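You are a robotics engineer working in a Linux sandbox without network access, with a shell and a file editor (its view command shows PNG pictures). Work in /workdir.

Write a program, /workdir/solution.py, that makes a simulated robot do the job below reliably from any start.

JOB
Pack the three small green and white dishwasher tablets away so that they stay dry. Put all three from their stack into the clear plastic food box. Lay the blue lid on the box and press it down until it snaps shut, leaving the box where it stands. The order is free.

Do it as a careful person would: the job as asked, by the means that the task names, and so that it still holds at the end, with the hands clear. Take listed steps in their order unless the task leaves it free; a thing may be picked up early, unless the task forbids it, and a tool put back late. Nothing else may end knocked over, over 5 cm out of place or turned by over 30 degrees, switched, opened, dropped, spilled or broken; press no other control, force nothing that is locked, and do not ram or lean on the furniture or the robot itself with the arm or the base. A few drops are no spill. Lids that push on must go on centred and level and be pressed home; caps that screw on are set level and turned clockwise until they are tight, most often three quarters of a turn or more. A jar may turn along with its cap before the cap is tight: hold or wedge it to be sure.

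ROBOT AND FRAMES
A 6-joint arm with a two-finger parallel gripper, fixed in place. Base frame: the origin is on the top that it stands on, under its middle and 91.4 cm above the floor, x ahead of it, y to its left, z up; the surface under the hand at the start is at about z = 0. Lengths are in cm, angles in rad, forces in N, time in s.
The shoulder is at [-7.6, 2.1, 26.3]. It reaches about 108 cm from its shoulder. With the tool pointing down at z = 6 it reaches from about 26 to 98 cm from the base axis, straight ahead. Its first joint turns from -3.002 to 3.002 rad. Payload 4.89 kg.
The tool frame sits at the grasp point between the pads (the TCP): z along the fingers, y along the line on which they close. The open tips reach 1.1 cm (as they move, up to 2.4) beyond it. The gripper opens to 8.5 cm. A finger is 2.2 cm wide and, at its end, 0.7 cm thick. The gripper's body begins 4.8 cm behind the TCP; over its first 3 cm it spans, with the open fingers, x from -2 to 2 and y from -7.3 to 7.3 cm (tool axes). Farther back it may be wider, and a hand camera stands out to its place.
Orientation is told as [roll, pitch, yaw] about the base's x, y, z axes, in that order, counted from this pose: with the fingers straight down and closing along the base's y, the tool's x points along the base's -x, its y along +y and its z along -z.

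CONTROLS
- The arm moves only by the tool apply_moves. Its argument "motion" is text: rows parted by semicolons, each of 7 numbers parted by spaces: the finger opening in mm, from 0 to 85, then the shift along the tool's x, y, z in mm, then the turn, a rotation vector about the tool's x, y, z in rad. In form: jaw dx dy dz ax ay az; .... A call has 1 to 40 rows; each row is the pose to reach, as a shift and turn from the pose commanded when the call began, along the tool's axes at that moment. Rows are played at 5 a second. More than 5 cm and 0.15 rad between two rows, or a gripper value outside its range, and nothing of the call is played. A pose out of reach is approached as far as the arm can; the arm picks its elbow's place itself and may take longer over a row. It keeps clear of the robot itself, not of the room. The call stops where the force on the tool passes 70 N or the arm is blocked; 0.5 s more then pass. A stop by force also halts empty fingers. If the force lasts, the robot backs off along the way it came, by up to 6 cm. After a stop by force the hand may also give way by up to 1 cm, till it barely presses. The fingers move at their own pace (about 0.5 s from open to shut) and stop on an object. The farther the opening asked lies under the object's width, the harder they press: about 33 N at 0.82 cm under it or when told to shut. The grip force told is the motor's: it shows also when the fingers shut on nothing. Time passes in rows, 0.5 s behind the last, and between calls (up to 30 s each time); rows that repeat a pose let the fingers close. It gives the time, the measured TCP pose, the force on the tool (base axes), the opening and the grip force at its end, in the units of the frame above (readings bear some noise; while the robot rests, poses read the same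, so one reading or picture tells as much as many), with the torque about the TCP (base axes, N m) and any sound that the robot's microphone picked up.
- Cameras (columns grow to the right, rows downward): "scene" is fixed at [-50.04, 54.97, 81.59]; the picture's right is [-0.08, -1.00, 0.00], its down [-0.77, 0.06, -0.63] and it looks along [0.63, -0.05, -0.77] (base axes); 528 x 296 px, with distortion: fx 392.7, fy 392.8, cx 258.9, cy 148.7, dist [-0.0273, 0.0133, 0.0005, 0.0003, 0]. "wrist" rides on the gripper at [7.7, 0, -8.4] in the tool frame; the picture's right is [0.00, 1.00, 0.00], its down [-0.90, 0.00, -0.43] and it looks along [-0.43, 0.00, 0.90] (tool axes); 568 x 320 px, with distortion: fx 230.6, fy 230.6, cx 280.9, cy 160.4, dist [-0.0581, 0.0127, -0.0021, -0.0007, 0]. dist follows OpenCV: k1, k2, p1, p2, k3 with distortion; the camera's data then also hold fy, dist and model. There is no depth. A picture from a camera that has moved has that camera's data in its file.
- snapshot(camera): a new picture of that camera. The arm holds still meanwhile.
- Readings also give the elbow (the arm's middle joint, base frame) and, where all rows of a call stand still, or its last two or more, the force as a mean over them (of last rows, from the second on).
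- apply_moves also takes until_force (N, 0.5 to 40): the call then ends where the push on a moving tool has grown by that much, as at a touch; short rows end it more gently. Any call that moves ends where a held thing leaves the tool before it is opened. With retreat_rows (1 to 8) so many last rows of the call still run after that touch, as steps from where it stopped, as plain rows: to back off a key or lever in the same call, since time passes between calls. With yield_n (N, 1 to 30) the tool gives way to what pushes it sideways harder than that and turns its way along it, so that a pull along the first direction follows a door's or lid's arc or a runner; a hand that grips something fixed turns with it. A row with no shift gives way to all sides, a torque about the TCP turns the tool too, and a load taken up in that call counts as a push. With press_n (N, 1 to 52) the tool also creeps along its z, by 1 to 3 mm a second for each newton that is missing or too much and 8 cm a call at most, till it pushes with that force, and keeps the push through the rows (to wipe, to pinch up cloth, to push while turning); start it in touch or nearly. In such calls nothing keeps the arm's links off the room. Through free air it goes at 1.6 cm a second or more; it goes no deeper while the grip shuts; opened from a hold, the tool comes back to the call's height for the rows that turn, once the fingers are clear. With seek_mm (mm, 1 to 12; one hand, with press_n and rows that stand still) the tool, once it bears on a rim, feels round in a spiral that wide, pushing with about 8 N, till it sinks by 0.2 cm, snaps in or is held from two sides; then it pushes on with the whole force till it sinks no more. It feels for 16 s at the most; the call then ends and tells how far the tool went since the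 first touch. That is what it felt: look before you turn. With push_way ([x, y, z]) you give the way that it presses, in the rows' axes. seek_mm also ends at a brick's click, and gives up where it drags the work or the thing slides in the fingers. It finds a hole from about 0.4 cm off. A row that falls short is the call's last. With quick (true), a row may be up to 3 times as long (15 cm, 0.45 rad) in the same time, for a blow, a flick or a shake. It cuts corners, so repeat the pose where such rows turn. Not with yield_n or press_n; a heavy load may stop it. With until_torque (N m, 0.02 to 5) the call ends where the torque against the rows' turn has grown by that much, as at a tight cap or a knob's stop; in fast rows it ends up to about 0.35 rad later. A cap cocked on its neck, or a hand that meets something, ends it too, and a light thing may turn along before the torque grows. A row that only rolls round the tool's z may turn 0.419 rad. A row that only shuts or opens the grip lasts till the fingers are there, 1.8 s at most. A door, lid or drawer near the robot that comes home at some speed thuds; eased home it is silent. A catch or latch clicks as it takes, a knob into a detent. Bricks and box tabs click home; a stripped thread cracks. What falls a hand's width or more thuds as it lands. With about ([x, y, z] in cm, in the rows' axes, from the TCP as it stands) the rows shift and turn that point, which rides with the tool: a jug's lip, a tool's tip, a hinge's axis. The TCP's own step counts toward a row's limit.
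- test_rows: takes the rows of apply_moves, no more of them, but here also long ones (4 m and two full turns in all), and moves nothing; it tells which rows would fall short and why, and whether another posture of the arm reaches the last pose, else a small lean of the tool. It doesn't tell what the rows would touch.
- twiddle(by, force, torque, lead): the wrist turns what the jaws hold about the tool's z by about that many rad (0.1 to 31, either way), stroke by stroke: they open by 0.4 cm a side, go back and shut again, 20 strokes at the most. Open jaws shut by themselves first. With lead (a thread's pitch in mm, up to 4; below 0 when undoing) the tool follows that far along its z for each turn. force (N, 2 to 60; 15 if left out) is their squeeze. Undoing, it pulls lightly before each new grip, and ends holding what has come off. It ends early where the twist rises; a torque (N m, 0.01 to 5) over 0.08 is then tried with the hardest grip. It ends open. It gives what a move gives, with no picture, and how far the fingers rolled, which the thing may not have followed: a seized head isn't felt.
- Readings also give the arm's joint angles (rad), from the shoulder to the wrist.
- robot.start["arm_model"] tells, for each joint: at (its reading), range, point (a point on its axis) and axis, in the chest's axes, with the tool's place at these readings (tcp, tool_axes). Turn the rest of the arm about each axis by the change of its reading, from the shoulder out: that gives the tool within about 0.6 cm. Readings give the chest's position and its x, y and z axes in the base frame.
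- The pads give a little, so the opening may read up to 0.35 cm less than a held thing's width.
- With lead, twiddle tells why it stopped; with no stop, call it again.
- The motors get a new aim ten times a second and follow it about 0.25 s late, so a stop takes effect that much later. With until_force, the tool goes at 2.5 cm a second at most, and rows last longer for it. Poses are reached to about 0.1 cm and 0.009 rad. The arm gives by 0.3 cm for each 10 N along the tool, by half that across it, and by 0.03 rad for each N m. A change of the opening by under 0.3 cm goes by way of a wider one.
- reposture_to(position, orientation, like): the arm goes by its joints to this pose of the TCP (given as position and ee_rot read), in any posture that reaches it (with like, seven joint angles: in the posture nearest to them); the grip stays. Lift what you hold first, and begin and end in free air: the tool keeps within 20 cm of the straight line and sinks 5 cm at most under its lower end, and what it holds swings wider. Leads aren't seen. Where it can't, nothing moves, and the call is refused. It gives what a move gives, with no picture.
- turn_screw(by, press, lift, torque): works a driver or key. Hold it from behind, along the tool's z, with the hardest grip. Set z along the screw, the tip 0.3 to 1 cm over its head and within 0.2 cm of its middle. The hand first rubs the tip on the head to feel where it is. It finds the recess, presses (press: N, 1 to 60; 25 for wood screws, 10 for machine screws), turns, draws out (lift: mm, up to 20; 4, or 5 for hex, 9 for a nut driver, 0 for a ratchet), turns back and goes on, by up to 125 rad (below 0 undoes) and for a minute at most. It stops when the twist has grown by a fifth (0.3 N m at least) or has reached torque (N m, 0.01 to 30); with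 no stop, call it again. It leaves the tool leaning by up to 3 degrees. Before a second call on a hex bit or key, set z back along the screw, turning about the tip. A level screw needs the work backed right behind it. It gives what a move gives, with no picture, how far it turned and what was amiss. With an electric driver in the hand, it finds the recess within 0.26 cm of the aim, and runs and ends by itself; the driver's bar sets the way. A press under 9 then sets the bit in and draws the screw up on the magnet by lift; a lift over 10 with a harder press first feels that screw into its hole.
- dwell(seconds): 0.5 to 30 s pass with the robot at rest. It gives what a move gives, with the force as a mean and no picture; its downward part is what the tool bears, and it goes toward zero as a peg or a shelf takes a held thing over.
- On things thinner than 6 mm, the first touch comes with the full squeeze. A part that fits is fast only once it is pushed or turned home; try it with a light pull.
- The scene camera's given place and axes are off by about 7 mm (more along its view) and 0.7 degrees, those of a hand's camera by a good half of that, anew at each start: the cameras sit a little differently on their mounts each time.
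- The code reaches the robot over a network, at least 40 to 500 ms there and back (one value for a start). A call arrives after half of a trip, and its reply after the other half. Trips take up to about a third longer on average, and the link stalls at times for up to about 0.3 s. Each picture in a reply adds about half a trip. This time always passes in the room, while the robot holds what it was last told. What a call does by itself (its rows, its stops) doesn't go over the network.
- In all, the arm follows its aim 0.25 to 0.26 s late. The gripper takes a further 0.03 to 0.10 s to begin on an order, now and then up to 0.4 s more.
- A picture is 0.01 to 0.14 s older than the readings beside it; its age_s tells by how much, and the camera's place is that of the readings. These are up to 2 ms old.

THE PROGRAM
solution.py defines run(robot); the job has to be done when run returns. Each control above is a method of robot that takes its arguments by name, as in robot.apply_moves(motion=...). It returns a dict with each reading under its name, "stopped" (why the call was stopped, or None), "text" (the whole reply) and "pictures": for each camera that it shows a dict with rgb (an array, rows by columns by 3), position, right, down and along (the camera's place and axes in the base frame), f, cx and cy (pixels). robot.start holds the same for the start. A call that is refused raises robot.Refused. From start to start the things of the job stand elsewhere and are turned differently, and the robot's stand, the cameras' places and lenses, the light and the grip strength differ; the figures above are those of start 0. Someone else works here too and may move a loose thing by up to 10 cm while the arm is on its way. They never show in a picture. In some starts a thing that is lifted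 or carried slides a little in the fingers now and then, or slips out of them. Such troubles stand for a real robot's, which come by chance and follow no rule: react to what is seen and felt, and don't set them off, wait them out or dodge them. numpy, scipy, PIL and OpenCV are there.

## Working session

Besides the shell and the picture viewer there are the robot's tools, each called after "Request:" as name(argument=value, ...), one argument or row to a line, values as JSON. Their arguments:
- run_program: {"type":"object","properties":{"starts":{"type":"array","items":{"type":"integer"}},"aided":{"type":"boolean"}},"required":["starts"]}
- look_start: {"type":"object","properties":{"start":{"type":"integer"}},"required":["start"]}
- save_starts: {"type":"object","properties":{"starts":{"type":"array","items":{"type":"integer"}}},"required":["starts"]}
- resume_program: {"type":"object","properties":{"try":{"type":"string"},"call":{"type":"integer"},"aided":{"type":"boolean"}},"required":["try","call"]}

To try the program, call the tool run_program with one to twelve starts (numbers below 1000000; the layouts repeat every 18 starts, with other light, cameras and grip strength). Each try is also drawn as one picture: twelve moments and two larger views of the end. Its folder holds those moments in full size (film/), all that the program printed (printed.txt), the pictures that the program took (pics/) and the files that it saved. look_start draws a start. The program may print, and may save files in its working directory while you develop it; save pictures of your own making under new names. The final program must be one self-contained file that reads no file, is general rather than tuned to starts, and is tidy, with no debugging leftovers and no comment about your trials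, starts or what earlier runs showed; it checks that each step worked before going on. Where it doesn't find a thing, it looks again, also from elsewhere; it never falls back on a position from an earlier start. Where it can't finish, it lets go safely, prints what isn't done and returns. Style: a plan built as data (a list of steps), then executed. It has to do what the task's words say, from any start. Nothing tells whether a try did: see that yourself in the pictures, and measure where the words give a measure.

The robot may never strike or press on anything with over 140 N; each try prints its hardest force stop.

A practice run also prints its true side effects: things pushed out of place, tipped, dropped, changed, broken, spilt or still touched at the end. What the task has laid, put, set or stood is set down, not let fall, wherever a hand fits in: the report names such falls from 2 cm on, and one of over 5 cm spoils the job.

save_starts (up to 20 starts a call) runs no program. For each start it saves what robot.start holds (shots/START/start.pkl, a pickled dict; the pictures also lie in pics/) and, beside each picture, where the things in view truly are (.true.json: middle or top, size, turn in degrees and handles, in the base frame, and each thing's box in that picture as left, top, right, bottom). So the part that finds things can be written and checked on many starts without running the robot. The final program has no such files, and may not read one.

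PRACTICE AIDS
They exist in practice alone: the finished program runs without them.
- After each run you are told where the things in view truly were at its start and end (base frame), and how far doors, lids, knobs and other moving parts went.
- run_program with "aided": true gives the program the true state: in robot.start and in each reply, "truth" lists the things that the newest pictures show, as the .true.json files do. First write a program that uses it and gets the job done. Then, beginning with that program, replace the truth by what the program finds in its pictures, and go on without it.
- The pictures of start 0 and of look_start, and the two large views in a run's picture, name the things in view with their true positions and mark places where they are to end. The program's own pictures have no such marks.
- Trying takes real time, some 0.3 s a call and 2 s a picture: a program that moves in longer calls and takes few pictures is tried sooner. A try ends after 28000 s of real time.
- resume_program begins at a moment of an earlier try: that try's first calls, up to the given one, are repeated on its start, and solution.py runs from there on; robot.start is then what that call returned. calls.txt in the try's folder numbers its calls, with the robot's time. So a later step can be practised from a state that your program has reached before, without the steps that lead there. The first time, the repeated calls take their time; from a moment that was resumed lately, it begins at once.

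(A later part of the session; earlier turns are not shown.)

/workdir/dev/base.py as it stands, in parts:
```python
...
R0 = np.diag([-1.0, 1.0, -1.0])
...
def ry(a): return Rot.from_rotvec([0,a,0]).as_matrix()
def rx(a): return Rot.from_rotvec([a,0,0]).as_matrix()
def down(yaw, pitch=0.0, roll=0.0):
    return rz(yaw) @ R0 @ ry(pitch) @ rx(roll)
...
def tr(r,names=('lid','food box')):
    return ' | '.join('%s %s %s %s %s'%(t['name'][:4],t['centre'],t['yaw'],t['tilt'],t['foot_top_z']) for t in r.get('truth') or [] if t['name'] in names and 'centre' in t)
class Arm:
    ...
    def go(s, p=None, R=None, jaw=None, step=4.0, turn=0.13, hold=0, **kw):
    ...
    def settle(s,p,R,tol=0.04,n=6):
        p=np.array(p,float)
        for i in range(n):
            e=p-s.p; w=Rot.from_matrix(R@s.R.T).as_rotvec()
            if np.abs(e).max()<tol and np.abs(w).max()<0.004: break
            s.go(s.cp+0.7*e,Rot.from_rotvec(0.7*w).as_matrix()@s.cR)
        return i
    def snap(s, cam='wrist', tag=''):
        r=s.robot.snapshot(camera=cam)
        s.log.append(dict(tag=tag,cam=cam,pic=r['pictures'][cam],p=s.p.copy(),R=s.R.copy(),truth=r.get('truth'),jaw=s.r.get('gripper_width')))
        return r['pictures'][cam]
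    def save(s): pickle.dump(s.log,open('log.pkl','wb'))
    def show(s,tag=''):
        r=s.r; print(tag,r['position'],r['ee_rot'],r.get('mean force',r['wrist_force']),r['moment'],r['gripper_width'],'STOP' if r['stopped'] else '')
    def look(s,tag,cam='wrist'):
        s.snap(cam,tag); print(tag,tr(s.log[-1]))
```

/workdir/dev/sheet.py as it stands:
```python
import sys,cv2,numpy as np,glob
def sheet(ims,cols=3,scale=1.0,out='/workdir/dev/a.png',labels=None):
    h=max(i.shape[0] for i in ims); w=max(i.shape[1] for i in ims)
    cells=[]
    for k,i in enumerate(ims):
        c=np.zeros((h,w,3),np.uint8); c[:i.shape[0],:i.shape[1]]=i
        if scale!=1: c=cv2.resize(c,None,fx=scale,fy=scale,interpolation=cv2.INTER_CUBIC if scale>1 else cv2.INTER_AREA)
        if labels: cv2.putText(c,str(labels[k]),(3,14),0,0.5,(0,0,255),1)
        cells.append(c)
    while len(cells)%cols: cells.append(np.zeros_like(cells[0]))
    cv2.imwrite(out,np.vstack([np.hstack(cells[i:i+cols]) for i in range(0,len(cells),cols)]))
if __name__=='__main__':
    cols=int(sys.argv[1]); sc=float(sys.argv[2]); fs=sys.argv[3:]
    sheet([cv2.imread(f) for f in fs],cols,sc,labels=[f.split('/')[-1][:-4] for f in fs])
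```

View /workdir/dev/a.png

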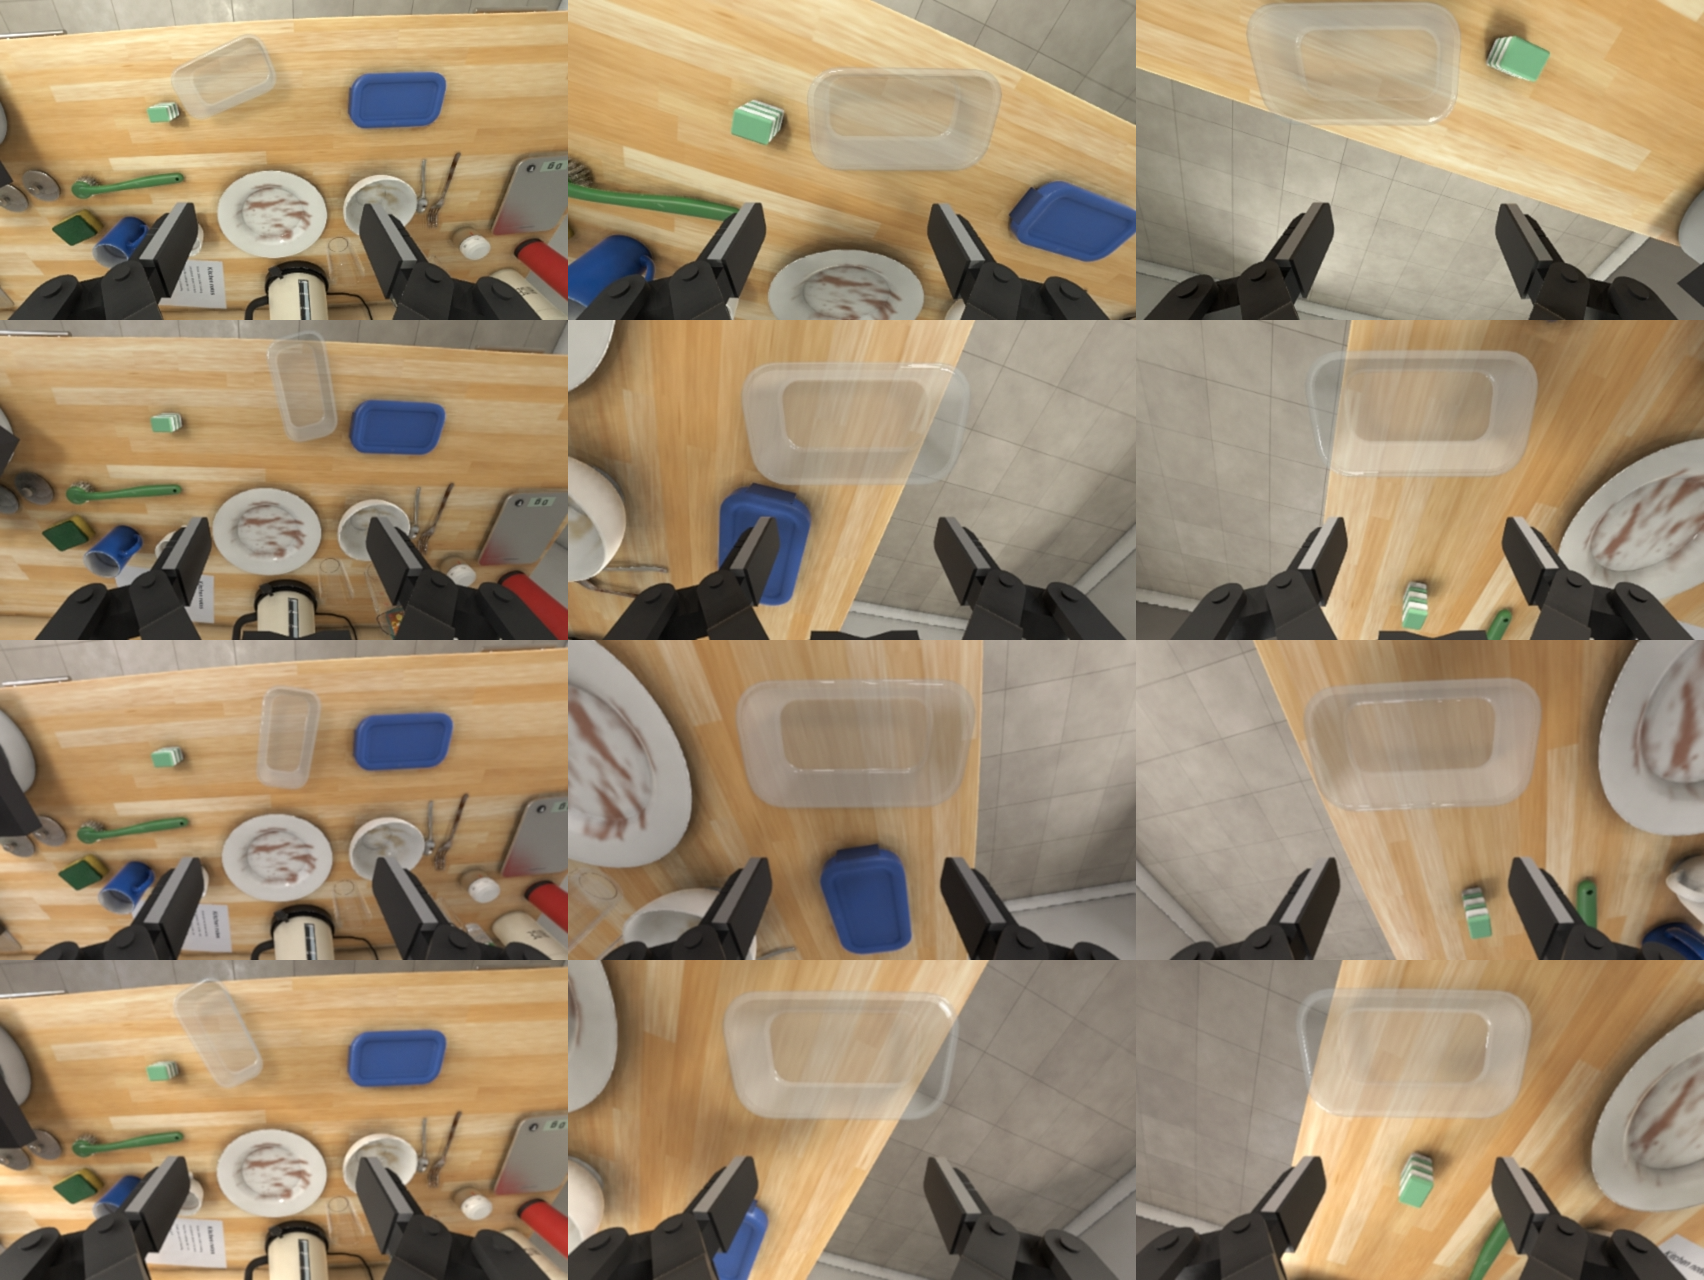

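```bash
cd /workdir; python3 - <<'E'
import sys; sys.path.insert(0,'dev')
import pickle,cv2,numpy as np
from sheet import sheet
from base import *
for s in [1,3]:
    L=pickle.load(open(f'runs/009_start{s}/log.pkl','rb'))
    for l in L:
        p=l['pic']; Rc=np.array([p['right'],p['down'],p['along']]).T
        print(s,l['tag'],l['p'],np.round(Rot.from_matrix(l['R']@R0.T).as_euler('xyz'),3),np.round(l['R'].T@(p['position']-l['p']),2),np.round(Rot.from_matrix(l['R'].T@Rc).as_rotvec(),4),p['age_s'])
ims=[]
for s,i in [(1,7),(2,7),(3,8)]:
    L=pickle.load(open(f'runs/009_start{s}/log.pkl','rb'))
    r=L[i]['pic']['rgb'][20:185,150:430].astype(np.float32)
    sat=r[...,2]/(r[...,0]+1)
    f=lambda x,a,b: cv2.cvtColor(np.clip((x-a)/(b-a)*255,0,255).astype(np.uint8),cv2.COLOR_GRAY2BGR)
    ims+=[r[:,:,::-1].astype(np.uint8),f(sat,0.4,1.0)]
sheet(ims,2,2.5)
E
grep -n apply runs/009_start1/calls.txt | tr '\n' ';'
```

```text
1 survey [ 2.71 66.46 35.91] [ 0.002  0.002 -0.052] [ 7.76  0.02 -8.4 ] [-0.349  -0.3473  1.543 ] 0.04
1 lid [ 3.5  89.6  24.48] [ 0.002 -0.004 -0.019] [ 7.76  0.01 -8.39] [-0.3493 -0.3483  1.5427] 0.045
1 lid [ 6.48 80.57 13.51] [ 0.003 -0.004 -0.019] [ 7.79  0.05 -8.42] [-0.3478 -0.35    1.5424] 0.04
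1 lid [ 3.77 83.46 18.52] [ 0.002 -0.007  1.553] [ 7.69  0.09 -8.33] [-0.3485 -0.3489  1.5429] 0.032
1 lid [ 1.04 84.72 13.42] [-4.000e-03  2.000e-03  3.122e+00] [ 7.63 -0.   -8.43] [-0.3493 -0.3488  1.543 ] 0.02
1 lid [ 3.98 75.64 24.44] [-5.000e-03  2.000e-03  3.121e+00] [ 7.59 -0.05 -8.37] [-0.3503 -0.3479  1.5428] 0.035
1 box [-0.28 53.   26.32] [-0.    -0.002  0.34 ] [ 7.72  0.05 -8.41] [-0.3488 -0.3472  1.5415] 0.026
1 box [ 2.1  53.89 16.86] [0.   0.   0.34] [ 7.73 -0.03 -8.4 ] [-0.3508 -0.3489  1.5409] 0.021
1 box [-5.83 51.03 16.84] [-2.000e-03  0.000e+00 -2.799e+00] [ 7.68 -0.03 -8.39] [-0.3486 -0.3497  1.5432] 0.048
1 tab [ 3.44 40.37 22.28] [1.000e-03 0.000e+00 1.562e+00] [ 7.69  0.04 -8.37] [-0.3502 -0.3486  1.5416] 0.046
1 tab [ 3.51 42.41 12.27] [1.000e-03 0.000e+00 1.562e+00] [ 7.67  0.06 -8.38] [-0.3505 -0.3482  1.542 ] 0.028
3 survey [ 2.72 61.52 36.01] [-0.     0.002 -0.056] [ 7.66 -0.11 -8.4 ] [-0.3502 -0.3461  1.5423] 0.106
3 lid [ 3.78 89.94 22.04] [-0.002  0.    -0.013] [ 7.69 -0.09 -8.43] [-0.3502 -0.3473  1.5422] 0.097
3 lid [ 6.67 80.96 10.98] [ 0.     0.    -0.013] [ 7.68 -0.07 -8.42] [-0.3486 -0.3486  1.5421] 0.11
3 lid [ 3.97 83.72 16.03] [ 0.    -0.004  1.559] [ 7.75  0.01 -8.38] [-0.3485 -0.3492  1.5436] 0.11
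3 lid [ 1.35 85.   11.01] [-2.00e-03  0.00e+00  3.13e+00] [ 7.68  0.11 -8.4 ] [-0.3481 -0.3493  1.5435] 0.096
3 lid [ 4.18 75.98 21.93] [-0.004  0.     3.13 ] [ 7.69  0.03 -8.4 ] [-0.3496 -0.3476  1.5441] 0.099
3 box [ 2.3  63.74 24.05] [-0.004  0.002  1.379] [ 7.78  0.02 -8.39] [-0.35   -0.3483  1.5423] 0.108
3 box [ 2.79 66.16 14.51] [-0.004  0.003  1.379] [ 7.76 -0.06 -8.4 ] [-0.351  -0.3489  1.5418] 0.111
3 box [ 1.03 57.97 14.55] [ 0.002  0.002 -1.796] [ 7.63  0.02 -8.4 ] [-0.3476 -0.3486  1.5433] 0.115
3 tab [ 3.17 40.71 20.09] [-0.002 -0.002  1.539] [ 7.77 -0.04 -8.39] [-0.3492 -0.3484  1.541 ] 0.109
3 tab [ 3.34 42.77 10.11] [-0.002  0.     1.541] [ 7.77 -0.01 -8.4 ] [-0.3505 -0.3499  1.5428] 0.122
1:1 0.9 s apply_moves;2:2 3.6 s apply_moves;4:4 6.7 s apply_moves;6:6 9.3 s apply_moves;8:8 13.8 s apply_moves;10:10 18.1 s apply_moves;12:12 20.5 s apply_moves;14:14 24.2 s apply_moves;15:15 27.4 s apply_moves;17:17 29.8 s apply_moves;19:19 33.9 s apply_moves;20:20 37.6 s apply_moves;22:22 42.2 s apply_moves;24:24 44.5 s apply_moves;
```

View /workdir/dev/a.png

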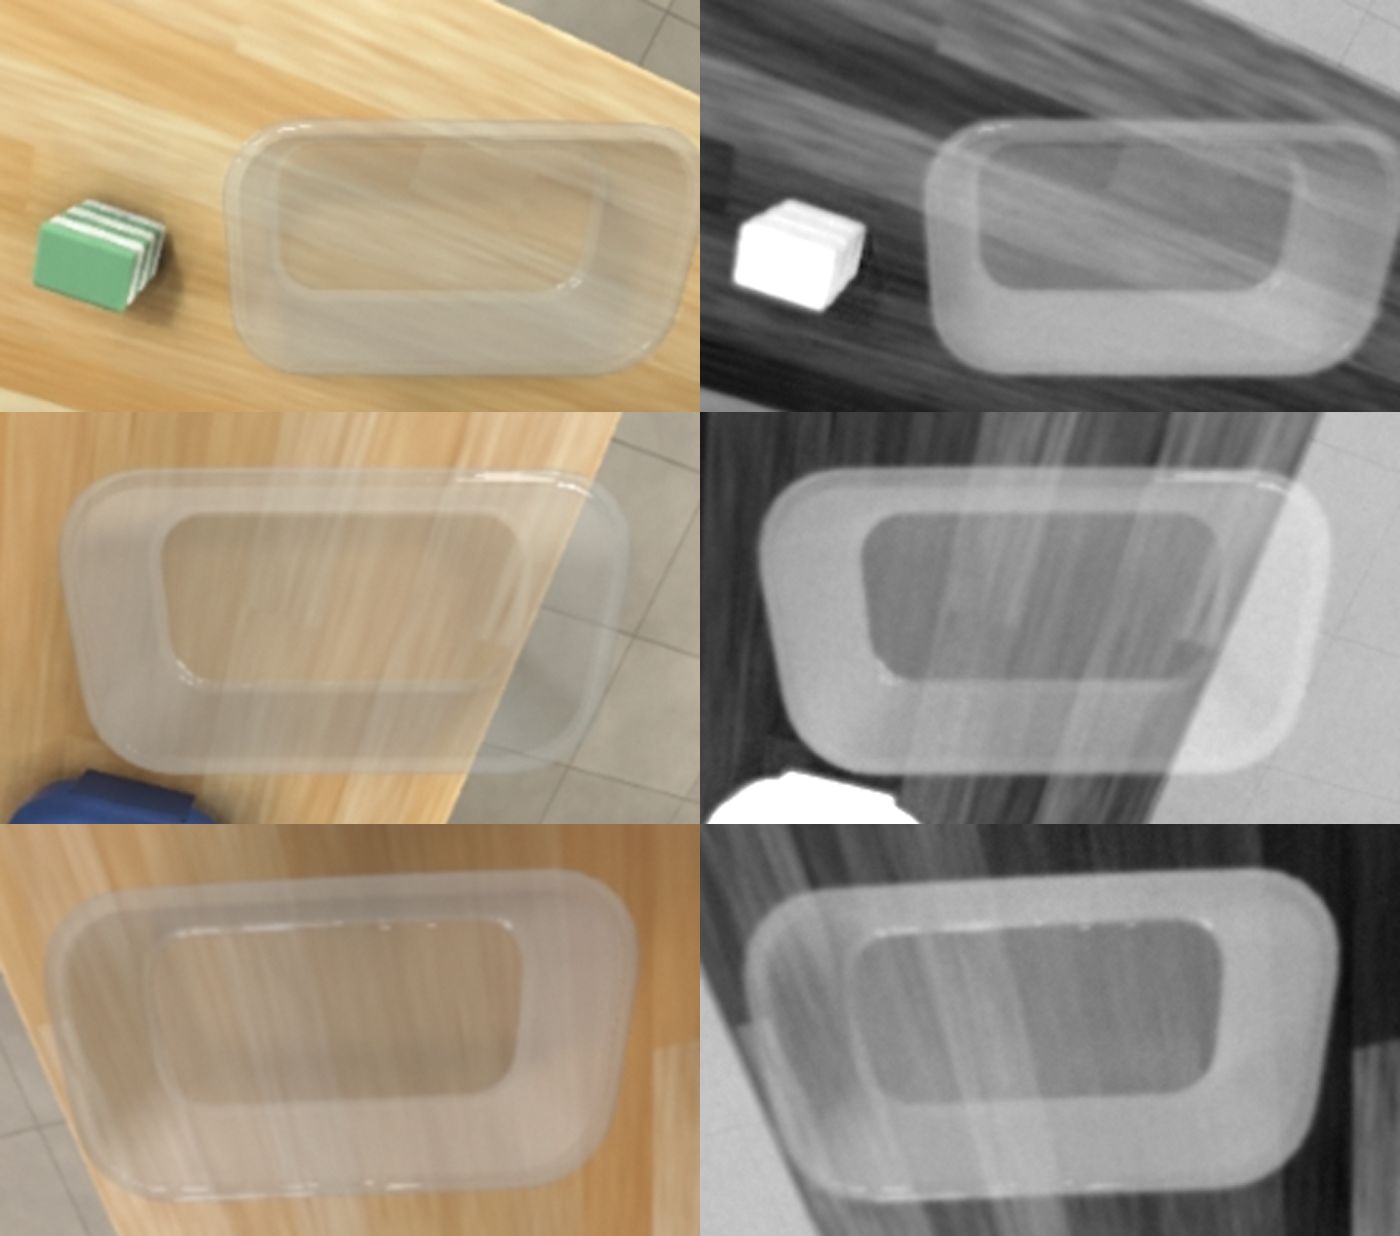

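```bash
cd /workdir; cat > dev/vis0.py <<'E'
import numpy as np, cv2, pickle
from scipy.spatial.transform import Rotation as Rot
from scipy.optimize import least_squares
def rot(w): return cv2.Rodrigues(np.asarray(w,float))[0]
def rz(a): return rot([0,0,a])
def ring(a,b,r,z,n=9):
    out=[]
    for k,(sx,sy) in enumerate([(1,1),(-1,1),(-1,-1),(1,-1)]):
        t=np.linspace(0,np.pi/2,n)+k*np.pi/2
        out.append(np.c_[sx*(a-r)+r*np.cos(t),sy*(b-r)+r*np.sin(t),np.full(n,z)])
    return np.vstack(out)
def block(x,y,z): return np.array([[i,j,k] for i in x for j in y for k in z],float)
class View:
    def __init__(s,l,src='cam'):
        p=l['pic']; s.rgb=p['rgb'].astype(np.float32); s.pic=p
        s.C=np.array(p['position']); s.A=np.array([p['right'],p['down'],p['along']]).T
        u,_,vt=np.linalg.svd(s.A); s.A=u@vt
        s.tp,s.tR=l['p'],l['R']
        if src=='tool':
            s.C=s.tp+s.tR@[7.7,0,-8.4]
        if src=='mean':
            s.C=(s.C+s.tp+s.tR@[7.7,0,-8.4])/2
        s.cal=np.zeros(6); s.h,s.w=s.rgb.shape[:2]
    def norm(s,X,cal=None):
        cal=s.cal if cal is None else cal
        Y=((X-s.C)@s.A-cal[:3])@rot(cal[3:])
        return Y[:,:2]/Y[:,2:]
    def pix(s,q):
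        p=s.pic; k1,k2,p1,p2,k3=p['dist']; x,y=q.T; r2=x*x+y*y; g=1+r2*(k1+r2*(k2+r2*k3))
        return np.c_[p['f']*(x*g+2*p1*x*y+p2*(r2+2*x*x))+p['cx'],p['fy']*(y*g+p1*(r2+2*y*y)+2*p2*x*y)+p['cy']]
    def project(s,X,cal=None): return s.pix(s.norm(X,cal))
def outline(v,pts,p,R,gap=3.0):
    q=v.norm(pts@R.T+p); idx=cv2.convexHull(q.astype(np.float32),returnPoints=False)[:,0]
    idx=np.r_[idx,idx[0]]; L=np.r_[0,np.cumsum(np.linalg.norm(np.diff(q[idx],axis=0),axis=1))]*v.pic['f']
    t=np.arange(0,L[-1],gap); k=np.searchsorted(L,t,side='right')-1; f=(t-L[k])/(L[k+1]-L[k])
    ia,ib=idx[k],idx[k+1]
    X=pts[ia]+(pts[ib]-pts[ia])*f[:,None]
    u=v.project(X@R.T+p); d=v.project((X+(pts[ib]-pts[ia])*1e-3)@R.T+p)-u; d/=np.linalg.norm(d,axis=1)[:,None]
    n=np.c_[d[:,1],-d[:,0]]
    if np.mean(np.sum(n*(u-u.mean(0)),1))<0: n=-n
    return X,u,n,(ia,ib,f)
def edges(F,u,n,reach):
    o=np.arange(-reach-1,reach+1.01,0.5); t=np.c_[-n[:,1],n[:,0]]
    prof=0
    for k in (-1,0,1):
        P=(u+k*t)[:,None]+o[None,:,None]*n[:,None]
        prof=prof+cv2.remap(F,P[...,0].astype(np.float32),P[...,1].astype(np.float32),cv2.INTER_LINEAR,borderMode=cv2.BORDER_REPLICATE)/3
    g=prof[:,:-4]-prof[:,4:]; oo=o[2:-2]
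    i=np.clip(np.argmax(g*np.exp(-0.5*(oo/reach)**2),1),1,len(oo)-2); r=np.arange(len(u))
    a,b,c=g[r,i-1],g[r,i],g[r,i+1]
    d=oo[i]+0.5*np.clip(0.5*(a-c)/np.minimum(a-2*b+c,-1e-6),-1,1)
    return d,b
E
cat > dev/t1.py <<'E'
import sys; sys.path.insert(0,'dev')
from vis0 import *
from sheet import sheet
def lid(sh):
    a,b,r,e,h=sh
    return np.vstack([ring(a,b,r,-0.9),ring(a,b,r,0.77-h)]+[ring(a-e*(1-np.cos(t)),b-e*(1-np.cos(t)),r-e*(1-np.cos(t)),0.77-h+h*np.sin(t)) for t in np.linspace(0.3,np.pi/2,5)])
TR={1:(4,88,-90),2:(61.5,62.9,-135),3:(4,83,-90),7:(4,83,-90)}
for src in ['cam','tool','mean']:
  ims=[]
  for s,(x,y,yaw) in TR.items():
    L=pickle.load(open(f'runs/009_start{s}/log.pkl','rb'))
    V=[View(l,src) for l in L[:6]]
    par=np.r_[x,y,np.radians(yaw),np.zeros(6),8.5,4.9,2.4,0.4,0.4]
    for reach in (14,8,4,3,2,2):
        obs=[]
        for v in V:
            v.cal=par[3:9]
            X,u,n,ix=outline(v,lid(par[9:]),np.r_[par[:2],1.9],rz(par[2]))
            d,g=edges(v.rgb[...,2]-v.rgb[...,0],u,n,reach)
            ok=(g>20)&(u[:,1]<190)&(u[:,1]>3)&(u[:,0]>3)&(u[:,0]<564)&~((abs(X[:,0])>8)&(abs(X[:,1])<2.8))
            obs.append((v,[i[ok] for i in ix],(u+d[:,None]*n)[ok],n[ok]))
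        def res(par,split=False):
            pts=lid(par[9:])@rz(par[2]).T+np.r_[par[:2],1.9]
            out=[np.sum((v.project(pts[ia]+(pts[ib]-pts[ia])*f[:,None],par[3:9])-q)*n,1) for v,(ia,ib,f),q,n in obs]
            if split: return out
            return np.concatenate(out+[par[3:6]/0.4,par[6:9]/0.007,(par[9:]-[8.5,4.9,2.4,.4,.4])/(0.3 if reach<4 else 0.001)])
        par=least_squares(res,par,loss='soft_l1',f_scale=0.5).x
    print(src,s,np.round(par[:2],2),round(np.degrees(par[2]),2),'cal',np.round(par[3:6],2),np.round(np.degrees(par[6:9]),2),'shape',np.round(par[9:],2),'rms',[round(float(np.sqrt(np.mean(r**2))),2) for r in res(par,True)])
E
python3 dev/t1.py
```

```text
cam 1 [ 3.94 88.  ] -90.11 cal [ 0.06 -0.12  0.31] [-0.14  0.23 -0.29] shape [8.44 4.85 2.94 0.64 0.33] rms [0.15, 0.22, 0.15, 0.19, 0.15, 0.34]
cam 2 [61.59 62.97] -135.21 cal [-0.45  0.16 -0.3 ] [-0.13  0.08  0.17] shape [8.45 4.84 2.95 0.58 0.19] rms [0.17, 0.36, 0.22, 0.19, 0.2, 0.33]
cam 3 [ 3.98 82.95] -90.04 cal [-0.23 -0.58  0.69] [ 0.19 -0.47  0.1 ] shape [8.44 4.84 2.93 0.49 0.22] rms [0.13, 0.24, 0.15, 0.23, 0.21, 0.28]
cam 7 [ 3.93 82.93] -90.11 cal [0.43 0.36 0.53] [ 0.28  0.01 -0.22] shape [8.45 4.84 2.95 0.4  0.28] rms [0.18, 0.22, 0.15, 0.22, 0.19, 0.31]
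tool 1 [ 4.02 87.99] -90.09 cal [ 0.08 -0.14  0.23] [-0.23  0.22 -0.32] shape [8.46 4.86 2.96 0.76 0.33] rms [0.16, 0.22, 0.16, 0.28, 0.15, 0.32]
tool 2 [61.52 62.97] -135.06 cal [-0.44  0.11 -0.25] [-0.21  0.09  0.03] shape [8.45 4.84 2.93 0.54 0.32] rms [0.14, 0.21, 0.19, 0.27, 0.15, 0.2]
tool 3 [ 3.98 83.03] -90.1 cal [-0.17 -0.56  0.64] [ 0.19 -0.59  0.12] shape [8.48 4.86 2.96 0.51 0.24] rms [0.18, 0.22, 0.17, 0.28, 0.22, 0.26]
tool 7 [ 3.97 83.01] -90.12 cal [0.45 0.43 0.43] [ 0.32 -0.02 -0.27] shape [8.45 4.84 2.97 0.14 0.18] rms [0.2, 0.45, 0.22, 0.2, 0.25, 0.44]
mean 1 [ 3.98 88.  ] -90.1 cal [ 0.07 -0.13  0.27] [-0.18  0.23 -0.3 ] shape [8.45 4.86 2.95 0.71 0.33] rms [0.15, 0.22, 0.16, 0.25, 0.15, 0.32]
mean 2 [61.55 62.97] -135.14 cal [-0.44  0.12 -0.25] [-0.17  0.08  0.09] shape [8.44 4.84 2.93 0.63 0.27] rms [0.15, 0.25, 0.2, 0.2, 0.18, 0.24]
mean 3 [ 3.98 82.99] -90.06 cal [-0.2  -0.57  0.67] [ 0.19 -0.53  0.11] shape [8.46 4.85 2.94 0.55 0.23] rms [0.15, 0.22, 0.15, 0.24, 0.21, 0.26]
mean 7 [ 3.95 82.97] -90.11 cal [0.44 0.38 0.5 ] [ 0.3  -0.   -0.25] shape [8.45 4.84 2.95 0.44 0.22] rms [0.18, 0.24, 0.16, 0.19, 0.19, 0.35]
```

```bash
cd /workdir; cat > dev/t2.py <<'E'
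import sys; sys.path.insert(0,'dev')
from vis0 import *
from sheet import sheet
CAL={1:[0.07,-0.13,0.27,-0.18,0.23,-0.3],2:[-0.44,0.12,-0.25,-0.17,0.08,0.09],3:[-0.2,-0.57,0.67,0.19,-0.53,0.11],7:[0.44,0.38,0.5,0.3,0,-0.25]}
BOX={1:(-1.4,57.7,-70),2:(44,54.3,151),3:(2,62,-11),7:(-1.5,52.4,-157)}
TAB={1:(4,45,-90),2:(31.1,32.5,-135),3:(4,40,-90),7:(4,40,-90)}
def fit(s,idx,model,sh0,T,feat,gmin,name):
    L=pickle.load(open(f'runs/009_start{s}/log.pkl','rb'))
    V=[View(L[i],'mean') for i in idx]
    par=np.r_[T[0],T[1],np.radians(T[2]),sh0]
    for reach in (5,4,3,2,2):
        obs=[]
        for v in V:
            v.cal=np.r_[CAL[s][:3],np.radians(CAL[s][3:])]
            X,u,n,ix=outline(v,model(par[3:]),np.r_[par[:2],0],rz(par[2]),2)
            d,g=edges(feat(v.rgb),u,n,reach)
            ok=(g>gmin)&(u[:,1]<190)&(u[:,1]>3)&(u[:,0]>3)&(u[:,0]<564)
            obs.append((v,[i[ok] for i in ix],(u+d[:,None]*n)[ok],n[ok],np.median(g)))
        def res(par,split=False):
            pts=model(par[3:])@rz(par[2]).T+np.r_[par[:2],0]
            out=[np.sum((v.project(pts[ia]+(pts[ib]-pts[ia])*f[:,None])-q)*n,1) for v,(ia,ib,f),q,n,_ in obs]
            if split: return out
            return np.concatenate(out+[(par[3:]-sh0)/0.5])
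        par=least_squares(res,par,loss='cauchy',f_scale=0.5).x
    print(name,s,np.round(par[:2]-T[:2],2),round(np.degrees(par[2])-T[2],2),'shape',np.round(par[3:],2),'mad',[round(float(np.median(abs(r))),2) for r in res(par,True)],'g',[round(float(o[4]),3) for o in obs])
br=lambda r:r[...,2]/(r[...,0]+5)
for s in CAL: fit(s,[0,6,7,8],lambda h:np.vstack([ring(h[0],h[1],h[2],h[3]),ring(h[0],h[1],h[2],h[4]),ring(6.6,3.0,1.5,0.1)]),[8.1,4.5,2.5,5.6,6.0],BOX[s],br,0.015,'rim')
for s in CAL: fit(s,[6,7,8],lambda h:ring(h[0],h[1],h[2],h[3]),[6.6,3.0,1.4,0.3],BOX[s],lambda r:-br(r),0.015,'floor')
gr=lambda r:r[...,1]-r[...,0]
for s in CAL: fit(s,[0,9,10],lambda h:np.vstack([ring(h[0],h[1],h[2],h[3],4),ring(h[0],h[1],h[2],h[4],4)]),[1.8,1.3,0.3,4.1,4.7],TAB[s],gr,10,'tab')
for s in CAL:
    L=pickle.load(open(f'runs/009_start{s}/log.pkl','rb')); v=View(L[10],'mean'); v.cal=np.r_[CAL[s][:3],np.radians(CAL[s][3:])]
    u=v.project(np.array([[*TAB[s][:2],4.8],[TAB[s][0]+5,TAB[s][1],0]])).astype(int); print([v.rgb[j-2:j+3,i-2:i+3].mean((0,1)).round() for i,j in u])
E
python3 dev/t2.py
```

```text
rim 1 [-0. -0.] -0.42 shape [8.07 4.47 2.55 5.6  5.82] mad [0.19, 0.13, 0.23, 0.32] g [0.1, 0.114, 0.094, 0.084]
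rim 2 [0.02 0.02] -0.07 shape [8.06 4.48 2.55 4.98 5.9 ] mad [0.18, 0.12, 0.16, 0.13] g [0.106, 0.104, 0.101, 0.109]
rim 3 [-0.   -0.02] 0.27 shape [8.07 4.49 2.59 5.28 5.96] mad [0.15, 0.15, 0.16, 0.15] g [0.107, 0.111, 0.114, 0.114]
rim 7 [-0.06 -0.04] -0.27 shape [8.03 4.45 2.54 5.06 6.02] mad [0.17, 0.15, 0.24, 0.14] g [0.098, 0.094, 0.094, 0.097]
floor 1 [-0.02 -0.04] -0.45 shape [6.75 3.18 1.8  0.1 ] mad [0.28, 0.21, 0.16] g [0.06, 0.044, 0.045]
floor 2 [0.03 0.03] -0.04 shape [ 6.77  3.19  1.79 -0.05] mad [0.15, 0.15, 0.18] g [0.044, 0.044, 0.046]
floor 3 [ 0.01 -0.04] 0.42 shape [6.74 3.18 1.75 0.08] mad [0.16, 0.19, 0.24] g [0.051, 0.053, 0.055]
floor 7 [-0.08 -0.06] -0.25 shape [6.76 3.18 1.81 0.16] mad [0.11, 0.16, 0.12] g [0.037, 0.04, 0.037]
tab 1 [-0.06 -0.01] -0.47 shape [1.76 1.28 0.34 4.2  4.49] mad [0.23, 0.2, 0.09] g [44.979, 47.482, 40.673]
tab 2 [0.07 0.08] -0.09 shape [1.79 1.28 0.33 4.31 4.43] mad [0.26, 0.1, 0.08] g [37.591, 41.957, 42.764]
tab 3 [-0.03  0.01] -0.03 shape [1.8  1.29 0.35 4.44 4.53] mad [0.15, 0.19, 0.08] g [35.958, 38.302, 33.206]
tab 7 [-0.04 -0.01] -0.02 shape [1.8  1.29 0.37 4.46 4.47] mad [0.29, 0.27, 0.12] g [38.196, 35.674, 38.317]
[array([ 94., 140., 100.], dtype=float32), array([209., 173., 117.], dtype=float32)]
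[array([124., 179., 135.], dtype=float32), array([203., 167., 113.], dtype=float32)]
[array([ 95., 138., 106.], dtype=float32), array([166., 135.,  95.], dtype=float32)]
[array([117., 168., 125.], dtype=float32), array([205., 164., 112.], dtype=float32)]
```

```bash
cd /workdir; cat > dev/e9.py <<'E'
def run(robot):
    a=Arm(robot); show=a.show; look=a.look
    B=np.array([1.1,57,0.0]); by=np.radians(119); Rb=rz(by)
    def tabs():
        a.snap('wrist'); print('   ',tr(a.log[-1],('dishwasher tablet','food box')))
    for k,(u,tilt) in enumerate([(4.3,0.2),(-4.3,-0.2),(0,0)]):
        z=4.0-1.6*k
        R=down(np.pi/2)
        a.go([4,40,12],R,jaw=45); a.go([4,40,z-0.8+0.45+2.39],step=2,hold=1)
        a.go(jaw=19,hold=3); show('grip'); print(a.r['gripper_force'])
        a.go([4,40,11.5],step=2)
        Rt=Rb@ry(-tilt)@rz(-np.pi/2)@R0
        def tcp(h):
            return B+Rb@[u,0,0.4+0.8*np.cos(tilt)+1.3*abs(np.sin(tilt))+h]-Rt[:,2]*2.04
        a.go(tcp(8.3)-Rb[:,0]*np.sign(u)*1.6,Rt); a.go(tcp(0.5),step=1,hold=1); show('low')
        a.go(tcp(-0.4),step=0.1,until_force=2); show('down'); print(tcp(0)); tabs()
        a.go(jaw=31,hold=3); show('open'); tabs()
        a.go(tcp(8.3)-Rb[:,0]*np.sign(u)*1.6,step=1.5); tabs()
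    yaw=np.pi/2
    g=np.array([4-4.3,83,4.75])
    a.go(g+[0,0,8],down(yaw),jaw=26,hold=2)
    a.go(g+[0,0,0.3],step=2,hold=2);a.settle(g,down(yaw),n=2)
    a.go(jaw=0,hold=3); show('shut')
    hp=np.array([0,-4.3,a.p[2]-1.9]); hR=down(0)
    hR=rz(np.pi)@down(0)   # lid frame: +y away from the grip
    a.go(a.cp+[0,0,9],step=1,hold=2)
    for eu,ev,ey in [(0,0,0),(.25,.25,0),(-.25,-.25,0),(.25,-.25,0.015),(-.25,.25,-0.015),(0,0,0.03)]:
        a.snap(); t=[t for t in a.log[-1]['truth'] if t['name']=='food box' and 'centre' in t][0]
        Rb=rz(np.radians(t['yaw'])+ey); B=np.array(t['centre'][:2]+[6.1])+Rb@[eu,ev,0]
        def mv(pin,at,th,ph,tag,**kw):
            Rl=Rb@rx(ph)@ry(th); pl=B+Rb@at-Rl@pin
            a.go(pl+Rl@hp,Rl@hR,**kw)
            if tag: print('  ',tag,'z %.2f'%a.p[2],'err',np.round(a.p-pl-Rl@hp,2),a.r['wrist_force'],a.r['gripper_width'],'STOP' if a.r['stopped'] else '')
        A=np.array([8.2,0,-0.9]); N=np.array([0,-4.6,-0.9])
        print('errors',eu,ev,ey,t['centre'],t['yaw'])
        mv(A,[8.7,-0.55,3.5],.12,.13,''); mv(A,[8.7,-0.55,1.8],.12,.13,'',step=1,hold=1)
        mv(A,[8.7,-0.55,0.1],.12,.13,'tab',step=0.12,until_force=1.2)
        mv(A,[8.0,-0.55,0.1],.12,.13,'slide',step=0.15)
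        mv(A,[7.8,-0.55,0.1],0,.13,'level',step=0.1,turn=0.01,until_force=1.2)
        mv(N,[-0.35,-4.4,-0.5],0,.13,'side',step=0.15)
        mv(N,[-0.35,-4.2,-0.5],0,0,'flat',step=0.1,turn=0.012,until_force=1.2)
        mv(N,[-0.35,-4.25,-1.2],0,0,'seat',step=0.06,until_force=1.2)
        look('   ')
        if a.r['gripper_width']<0.5: break
        a.go(a.cp+[0,0,4],step=0.4)
    a.save()
E
cat dev/base.py dev/e9.py > solution.py
```

```text
(no output)
```

Request:
run_program(
  starts=[0],
  aided=true,
)

```text
start 0: the program ran to its end; ended at 182 s after 108 calls; force stops 0; side effects: food box/cap is still touched; picture: runs/010_start0/film.png
truly, at the start (base frame, cm): dishwasher tablet middle [4.0, 40.0, 4.0], turned -90.0 degrees; food box top [1.1, 57.0, 0.4], turned -61.0 degrees; dishwasher tablet middle [4.0, 40.0, 2.4], turned -90.0 degrees; dishwasher tablet middle [4.0, 40.0, 0.8], turned -90.0 degrees; food box middle [1.1, 57.0, 3.0], turned -61.0 degrees; lid middle [4.0, 83.0, 1.8], turned -90.0 degrees; cereal bowl middle [25.0, 81.0, 3.4], turned -90.0 degrees; dinner plate middle [29.5, 58.5, 1.3], turned -90.0 degrees
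truly, at the end (base frame, cm): dishwasher tablet middle [-0.7, 64.3, 1.2], turned -148.0 degrees; food box top [2.1, 59.9, 0.4], turned -59.0 degrees; dishwasher tablet middle [4.2, 55.8, 1.2], turned -152.0 degrees; dishwasher tablet middle [2.0, 60.1, 1.2], turned -150.0 degrees; food box middle [2.1, 59.9, 3.0], turned -59.0 degrees; lid middle [2.1, 60.0, 10.2], turned -60.0 degrees; dishwasher program dial middle [-7.2, 64.8, -13.7], turned to 0.0 degrees (shut 0.0, open 240.0); dishwasher power button middle [-6.3, 70.8, -14.3], slid to -0.0 (shut 0.0, open 0.2); dinner plate middle [29.5, 58.5, 1.3], turned -90.0 degrees; cereal bowl middle [25.0, 81.0, 3.4], turned -90.0 degrees; dish brush middle [19.5, 27.0, 2.0], turned -87.0 degrees
truly, parts that move: dishwasher program dial turns from 0 (shut) to 240 (open) degrees: 0 at the start, 0 to 0 on the way, 0 at the end; dishwasher power button slides from 0 (shut) to 2 (open) mm: -0 at the start, -0 to -0 on the way, -0 at the end; top drawer slides from 0 (shut) to 420 (open) mm: 0 at the start, 0 to 0 on the way, 0 at the end; kitchen scale tare button slides from 0 (shut) to 2 (open) mm: -0 at the start, -0 to -0 on the way, -0 at the end; end drawer slides from 0 (shut) to 420 (open) mm: 0 at the start, 0 to 0 on the way, 0 at the end
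 -0.    0.03] [-0.6, 0.4, -1.4] 1.21 
   slide z 10.36 err [-0.1  -0.04  0.07] [-0.8, -0.2, -1.0] 1.21 
   level z 9.31 err [-0.1   0.03 -0.03] [-0.2, -0.3, -1.2] 1.21 
   side z 9.40 err [-0.12 -0.08  0.06] [-0.5, 0.6, -0.3] 1.21 
   flat z 9.28 err [-0.02  0.03 -0.05] [0.2, 0.1, -0.2] 1.21 
   seat z 9.01 err [-0.09 -0.02  0.38] [0.4, 0.4, 1.0] 1.21 STOP
    food [1.8, 57.7, 3.1] -61.0 1 [0.0, 6.2] | lid [1.8, 57.7, 6.2] -61.0 1 [5.2, 7.1]
errors -0.25 -0.25 0 [1.9, 57.7, 3.0] -61.0
   tab z 10.22 err [-0.03  0.01 -0.07] [-0.2, 0.0, 0.1] 1.21 
   slide z 10.18 err [-0.09 -0.04 -0.11] [0.7, 0.1, -0.5] 1.21 
   level z 9.69 err [ 0.03 -0.23  0.35] [0.6, -1.2, -0.2] 1.21 STOP
   side z 9.35 err [-0.03 -0.02  0.01] [0.3, -0.2, -0.2] 1.21 
   flat z 9.35 err [-0.06  0.03  0.02] [-0.7, -0.2, -1.5] 1.21 
   seat z 9.04 err [-0.01  0.02  0.41] [0.2, 0.7, 0.6] 1.21 STOP
    food [1.7, 58.3, 3.0] -61.0 0 [0.0, 6.1] | lid [1.7, 58.3, 6.2] -61.0 1 [5.2, 7.2]
errors 0.25 -0.25 0.015 [1.7, 58.3, 3.0] -61.0
   tab z 10.28 err [-0.01 -0.02 -0.01] [1.1, 0.2, -0.6] 1.21 
   slide z 10.23 err [-0.01  0.09 -0.06] [-0.6, -0.2, -1.0] 1.21 
   level z 9.39 err [-0.08  0.01  0.05] [-0.1, 0.0, -0.5] 1.21 
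   side z 9.36 err [-0.12  0.01  0.02] [0.6, 0.3, -0.9] 1.21 
   flat z 9.36 err [ 0.03 -0.02  0.03] [0.1, -0.3, 0.3] 1.21 
   seat z 9.02 err [0.09 0.05 0.39] [-0.2, -0.4, 0.7] 1.21 STOP
    food [1.8, 58.5, 3.0] -60.0 0 [0.0, 6.1] | lid [1.8, 58.5, 6.2] -60.0 1 [5.2, 7.1]
errors -0.25 0.25 -0.015 [1.8, 58.5, 3.0] -60.0
   tab z 10.33 err [-0.    0.11  0.04] [0.5, -0.1, -0.1] 1.21 
   slide z 10.32 err [0.02 0.07 0.03] [-0.2, 0.6, -1.1] 1.21 
   level z 9.44 err [0.01 0.01 0.1 ] [0.1, -0.4, -0.2] 1.21 STOP
   side z 9.39 err [-0.02  0.06  0.05] [-0.4, -0.3, 0.8] 1.21 
   flat z 9.38 err [-0.01  0.04  0.05] [-0.7, 0.5, -0.7] 1.21 
   seat z 9.02 err [-0.08  0.07  0.39] [-0.5, 0.1, 0.6] 1.21 STOP
    food [2.0, 59.4, 3.0] -61.0 0 [0.0, 6.1] | lid [1.9, 59.4, 6.2] -61.0 1 [5.2, 7.1]
errors 0 0 0.03 [2.0, 59.4, 3.0] -61.0
   tab z 10.30 err [-0.04  0.    0.01] [0.3, -0.3, -0.5] 1.21 
   slide z 10.31 err [-0.07  0.02  0.02] [-0.5, 0.4, -0.9] 1.21 
   level z 9.29 err [ 0.04 -0.04 -0.05] [-0.6, -0.6, -0.4] 1.21 
   side z 9.34 err [0.01 0.06 0.  ] [-0.2, -0.7, 0.2] 1.21 
   flat z 9.30 err [-0.07  0.07 -0.03] [-0.1, 0.5, 0.1] 1.21 
   seat z 9.01 err [-0.05  0.03  0.38] [0.0, 0.8, 0.9] 1.21 STOP
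    food [2.1, 59.9, 3.0] -60.0 0 [0.0, 6.1] | lid [2.1, 59.9, 6.2] -60.0 1 [5.2, 7.1]
```

```bash
cd /workdir; head -48 $(ls -d runs/*/ | tail -1)printed.txt | cut -c1-260
```

```text
grip [3.9, 40.05, 6.24] [-0.004, -0.002, 1.568] [-0.21, -0.02, 0.3] [-0.02, -0.02, 0.04] 2.59 
19.4
low [-0.72, 60.33, 3.89] [0.199, -0.001, 0.504] [1.1, -0.6, -0.8] [-0.01, 0.0, 0.02] 2.59 
down [-0.83, 60.45, 3.65] [0.199, -0.001, 0.504] [0.5, -0.4, -0.4] [-0.03, 0.03, 0.01] 2.59 STOP
[-0.78819509 60.40639411  3.44165921]
    dish [-1.1, 60.8, 1.4] -151.0 12 [0.4, 2.5] | dish [4.0, 40.0, 2.4] -90.0 0 [1.6, 3.2] | dish [4.0, 40.0, 0.8] -90.0 0 [0.0, 1.6] | food [1.1, 57.0, 3.0] -61.0 0 [0.0, 6.1]
open [-0.83, 60.45, 3.64] [0.199, -0.001, 0.504] [0.04, -0.07, 0.17] [0.03, 0.01, 0.0] 3.13 
    dish [-1.1, 60.7, 1.2] -154.0 0 [0.4, 2.0] | dish [4.0, 40.0, 2.4] -90.0 0 [1.6, 3.2] | dish [4.0, 40.0, 0.8] -90.0 0 [0.0, 1.6] | food [1.0, 57.3, 3.0] -60.0 0 [0.0, 6.1]
    dish [-1.1, 60.7, 1.2] -154.0 0 [0.4, 2.0] | dish [4.0, 40.0, 2.4] -90.0 0 [1.6, 3.2] | dish [4.0, 40.0, 0.8] -90.0 0 [0.0, 1.6] | food [1.0, 57.3, 3.0] -60.0 0 [0.0, 6.1]
grip [3.85, 40.0, 4.52] [-0.002, -0.002, 1.571] [0.15, 0.04, 0.63] [-0.01, 0.01, 0.01] 2.59 
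20.1
low [2.9, 53.55, 3.93] [-0.199, -0.002, 0.509] [0.0, -0.4, 0.0] [0.0, 0.01, -0.03] 2.59 
down [2.92, 53.6, 3.49] [-0.199, -0.002, 0.509] [0.6, 0.1, 1.1] [0.02, 0.0, 0.02] 2.59 STOP
[ 2.98819509 53.59360589  3.44165921]
    dish [-1.1, 60.7, 1.2] -154.0 0 [0.4, 2.0] | dish [3.0, 53.2, 1.4] -151.0 12 [0.4, 2.5] | dish [4.0, 40.0, 0.8] -90.0 0 [0.0, 1.6] | food [1.0, 57.3, 3.0] -60.0 0 [0.0, 6.1]
open [2.92, 53.6, 3.48] [-0.199, -0.002, 0.509] [0.2, 0.14, 0.06] [0.0, 0.0, -0.03] 3.11 
    dish [-0.9, 60.4, 1.2] -154.0 0 [0.4, 2.0] | dish [2.9, 53.3, 1.2] -149.0 0 [0.4, 2.0] | dish [4.0, 40.0, 0.8] -90.0 0 [0.0, 1.6] | food [1.3, 56.8, 3.0] -61.0 0 [0.0, 6.1]
    dish [-0.9, 60.4, 1.2] -154.0 0 [0.4, 2.0] | dish [2.9, 53.3, 1.2] -149.0 0 [0.4, 2.0] | dish [4.0, 40.0, 0.8] -90.0 0 [0.0, 1.6] | food [1.3, 56.8, 3.0] -61.0 0 [0.0, 6.1]
grip [4.03, 39.97, 2.8] [-0.002, 0.0, 1.574] [-0.04, 0.09, 0.02] [0.01, -0.03, 0.02] 2.59 
20.0
low [1.11, 57.01, 3.74] [0.002, -0.002, 0.506] [0.5, 0.7, -0.2] [-0.01, -0.04, -0.02] 2.59 
down [1.11, 57.01, 3.2] [0.002, -0.002, 0.506] [-0.6, 0.2, 0.2] [-0.02, 0.0, 0.01] 2.59 STOP
[ 1.1  57.    3.24]
    dish [-0.9, 60.4, 1.2] -154.0 0 [0.4, 2.0] | dish [2.9, 53.3, 1.2] -149.0 0 [0.4, 2.0] | dish [1.1, 57.0, 1.2] -151.0 0 [0.4, 2.0] | food [1.3, 56.8, 3.0] -61.0 0 [0.0, 6.1]
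open [1.11, 57.01, 3.19] [0.002, -0.002, 0.506] [-0.08, -0.2, 0.08] [-0.01, -0.02, -0.01] 3.11 
    dish [-1.3, 61.1, 1.2] -150.0 0 [0.4, 2.0] | dish [3.2, 52.7, 1.2] -153.0 0 [0.4, 2.0] | dish [1.1, 57.0, 1.2] -151.0 0 [0.4, 2.0] | food [1.3, 56.8, 3.0] -61.0 0 [0.0, 6.1]
    dish [-1.3, 61.1, 1.2] -150.0 0 [0.4, 2.0] | dish [3.2, 52.7, 1.2] -153.0 0 [0.4, 2.0] | dish [1.1, 57.0, 1.2] -151.0 0 [0.4, 2.0] | food [1.3, 56.8, 3.0] -61.0 0 [0.0, 6.1]
shut [-0.32, 83.0, 4.73] [0.0, -0.002, 1.569] [0.06, -0.01, 0.0] [0.03, 0.01, -0.02] 1.21 
errors 0 0 0 [1.3, 56.8, 3.0] -61.0
   tab z 10.28 err [-0.02  0.04 -0.01] [-1.4, 1.0, -0.4] 1.21 
   slide z 10.21 err [ 0.06 -0.04 -0.08] [-0.1, -0.4, -1.0] 1.21 
   level z 9.43 err [-0.03  0.01  0.09] [0.2, 0.8, -0.9] 1.21 
   side z 9.31 err [-0.15 -0.01 -0.03] [0.5, 0.1, 0.8] 1.21 
   flat z 9.28 err [-0.15  0.01 -0.05] [0.1, 0.0, -0.7] 1.21 
   seat z 9.04 err [0.02 0.07 0.41] [-0.8, -1.1, 0.1] 1.21 STOP
    food [1.4, 57.4, 3.0] -61.0 0 [0.0, 6.1] | lid [1.4, 57.4, 6.2] -61.0 1 [5.2, 7.2]
errors 0.25 0.25 0 [1.4, 57.3, 3.0] -61.0
   tab z 10.32 err [-0.05 -0.    0.03] [-0.6, 0.4, -1.4] 1.21 
   slide z 10.36 err [-0.1  -0.04  0.07] [-0.8, -0.2, -1.0] 1.21 
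   level z 9.31 err [-0.1   0.03 -0.03] [-0.2, -0.3, -1.2] 1.21 
   side z 9.40 err [-0.12 -0.08  0.06] [-0.5, 0.6, -0.3] 1.21 
   flat z 9.28 err [-0.02  0.03 -0.05] [0.2, 0.1, -0.2] 1.21 
   seat z 9.01 err [-0.09 -0.02  0.38] [0.4, 0.4, 1.0] 1.21 STOP
    food [1.8, 57.7, 3.1] -61.0 1 [0.0, 6.2] | lid [1.8, 57.7, 6.2] -61.0 1 [5.2, 7.1]
errors -0.25 -0.25 0 [1.9, 57.7, 3.0] -61.0
   tab z 10.22 err [-0.03  0.01 -0.07] [-0.2, 0.0, 0.1] 1.21 
   slide z 10.18 err [-0.09 -0.04 -0.11] [0.7, 0.1, -0.5] 1.21 
   level z 9.69 err [ 0.03 -0.23  0.35] [0.6, -1.2, -0.2] 1.21 STOP
```

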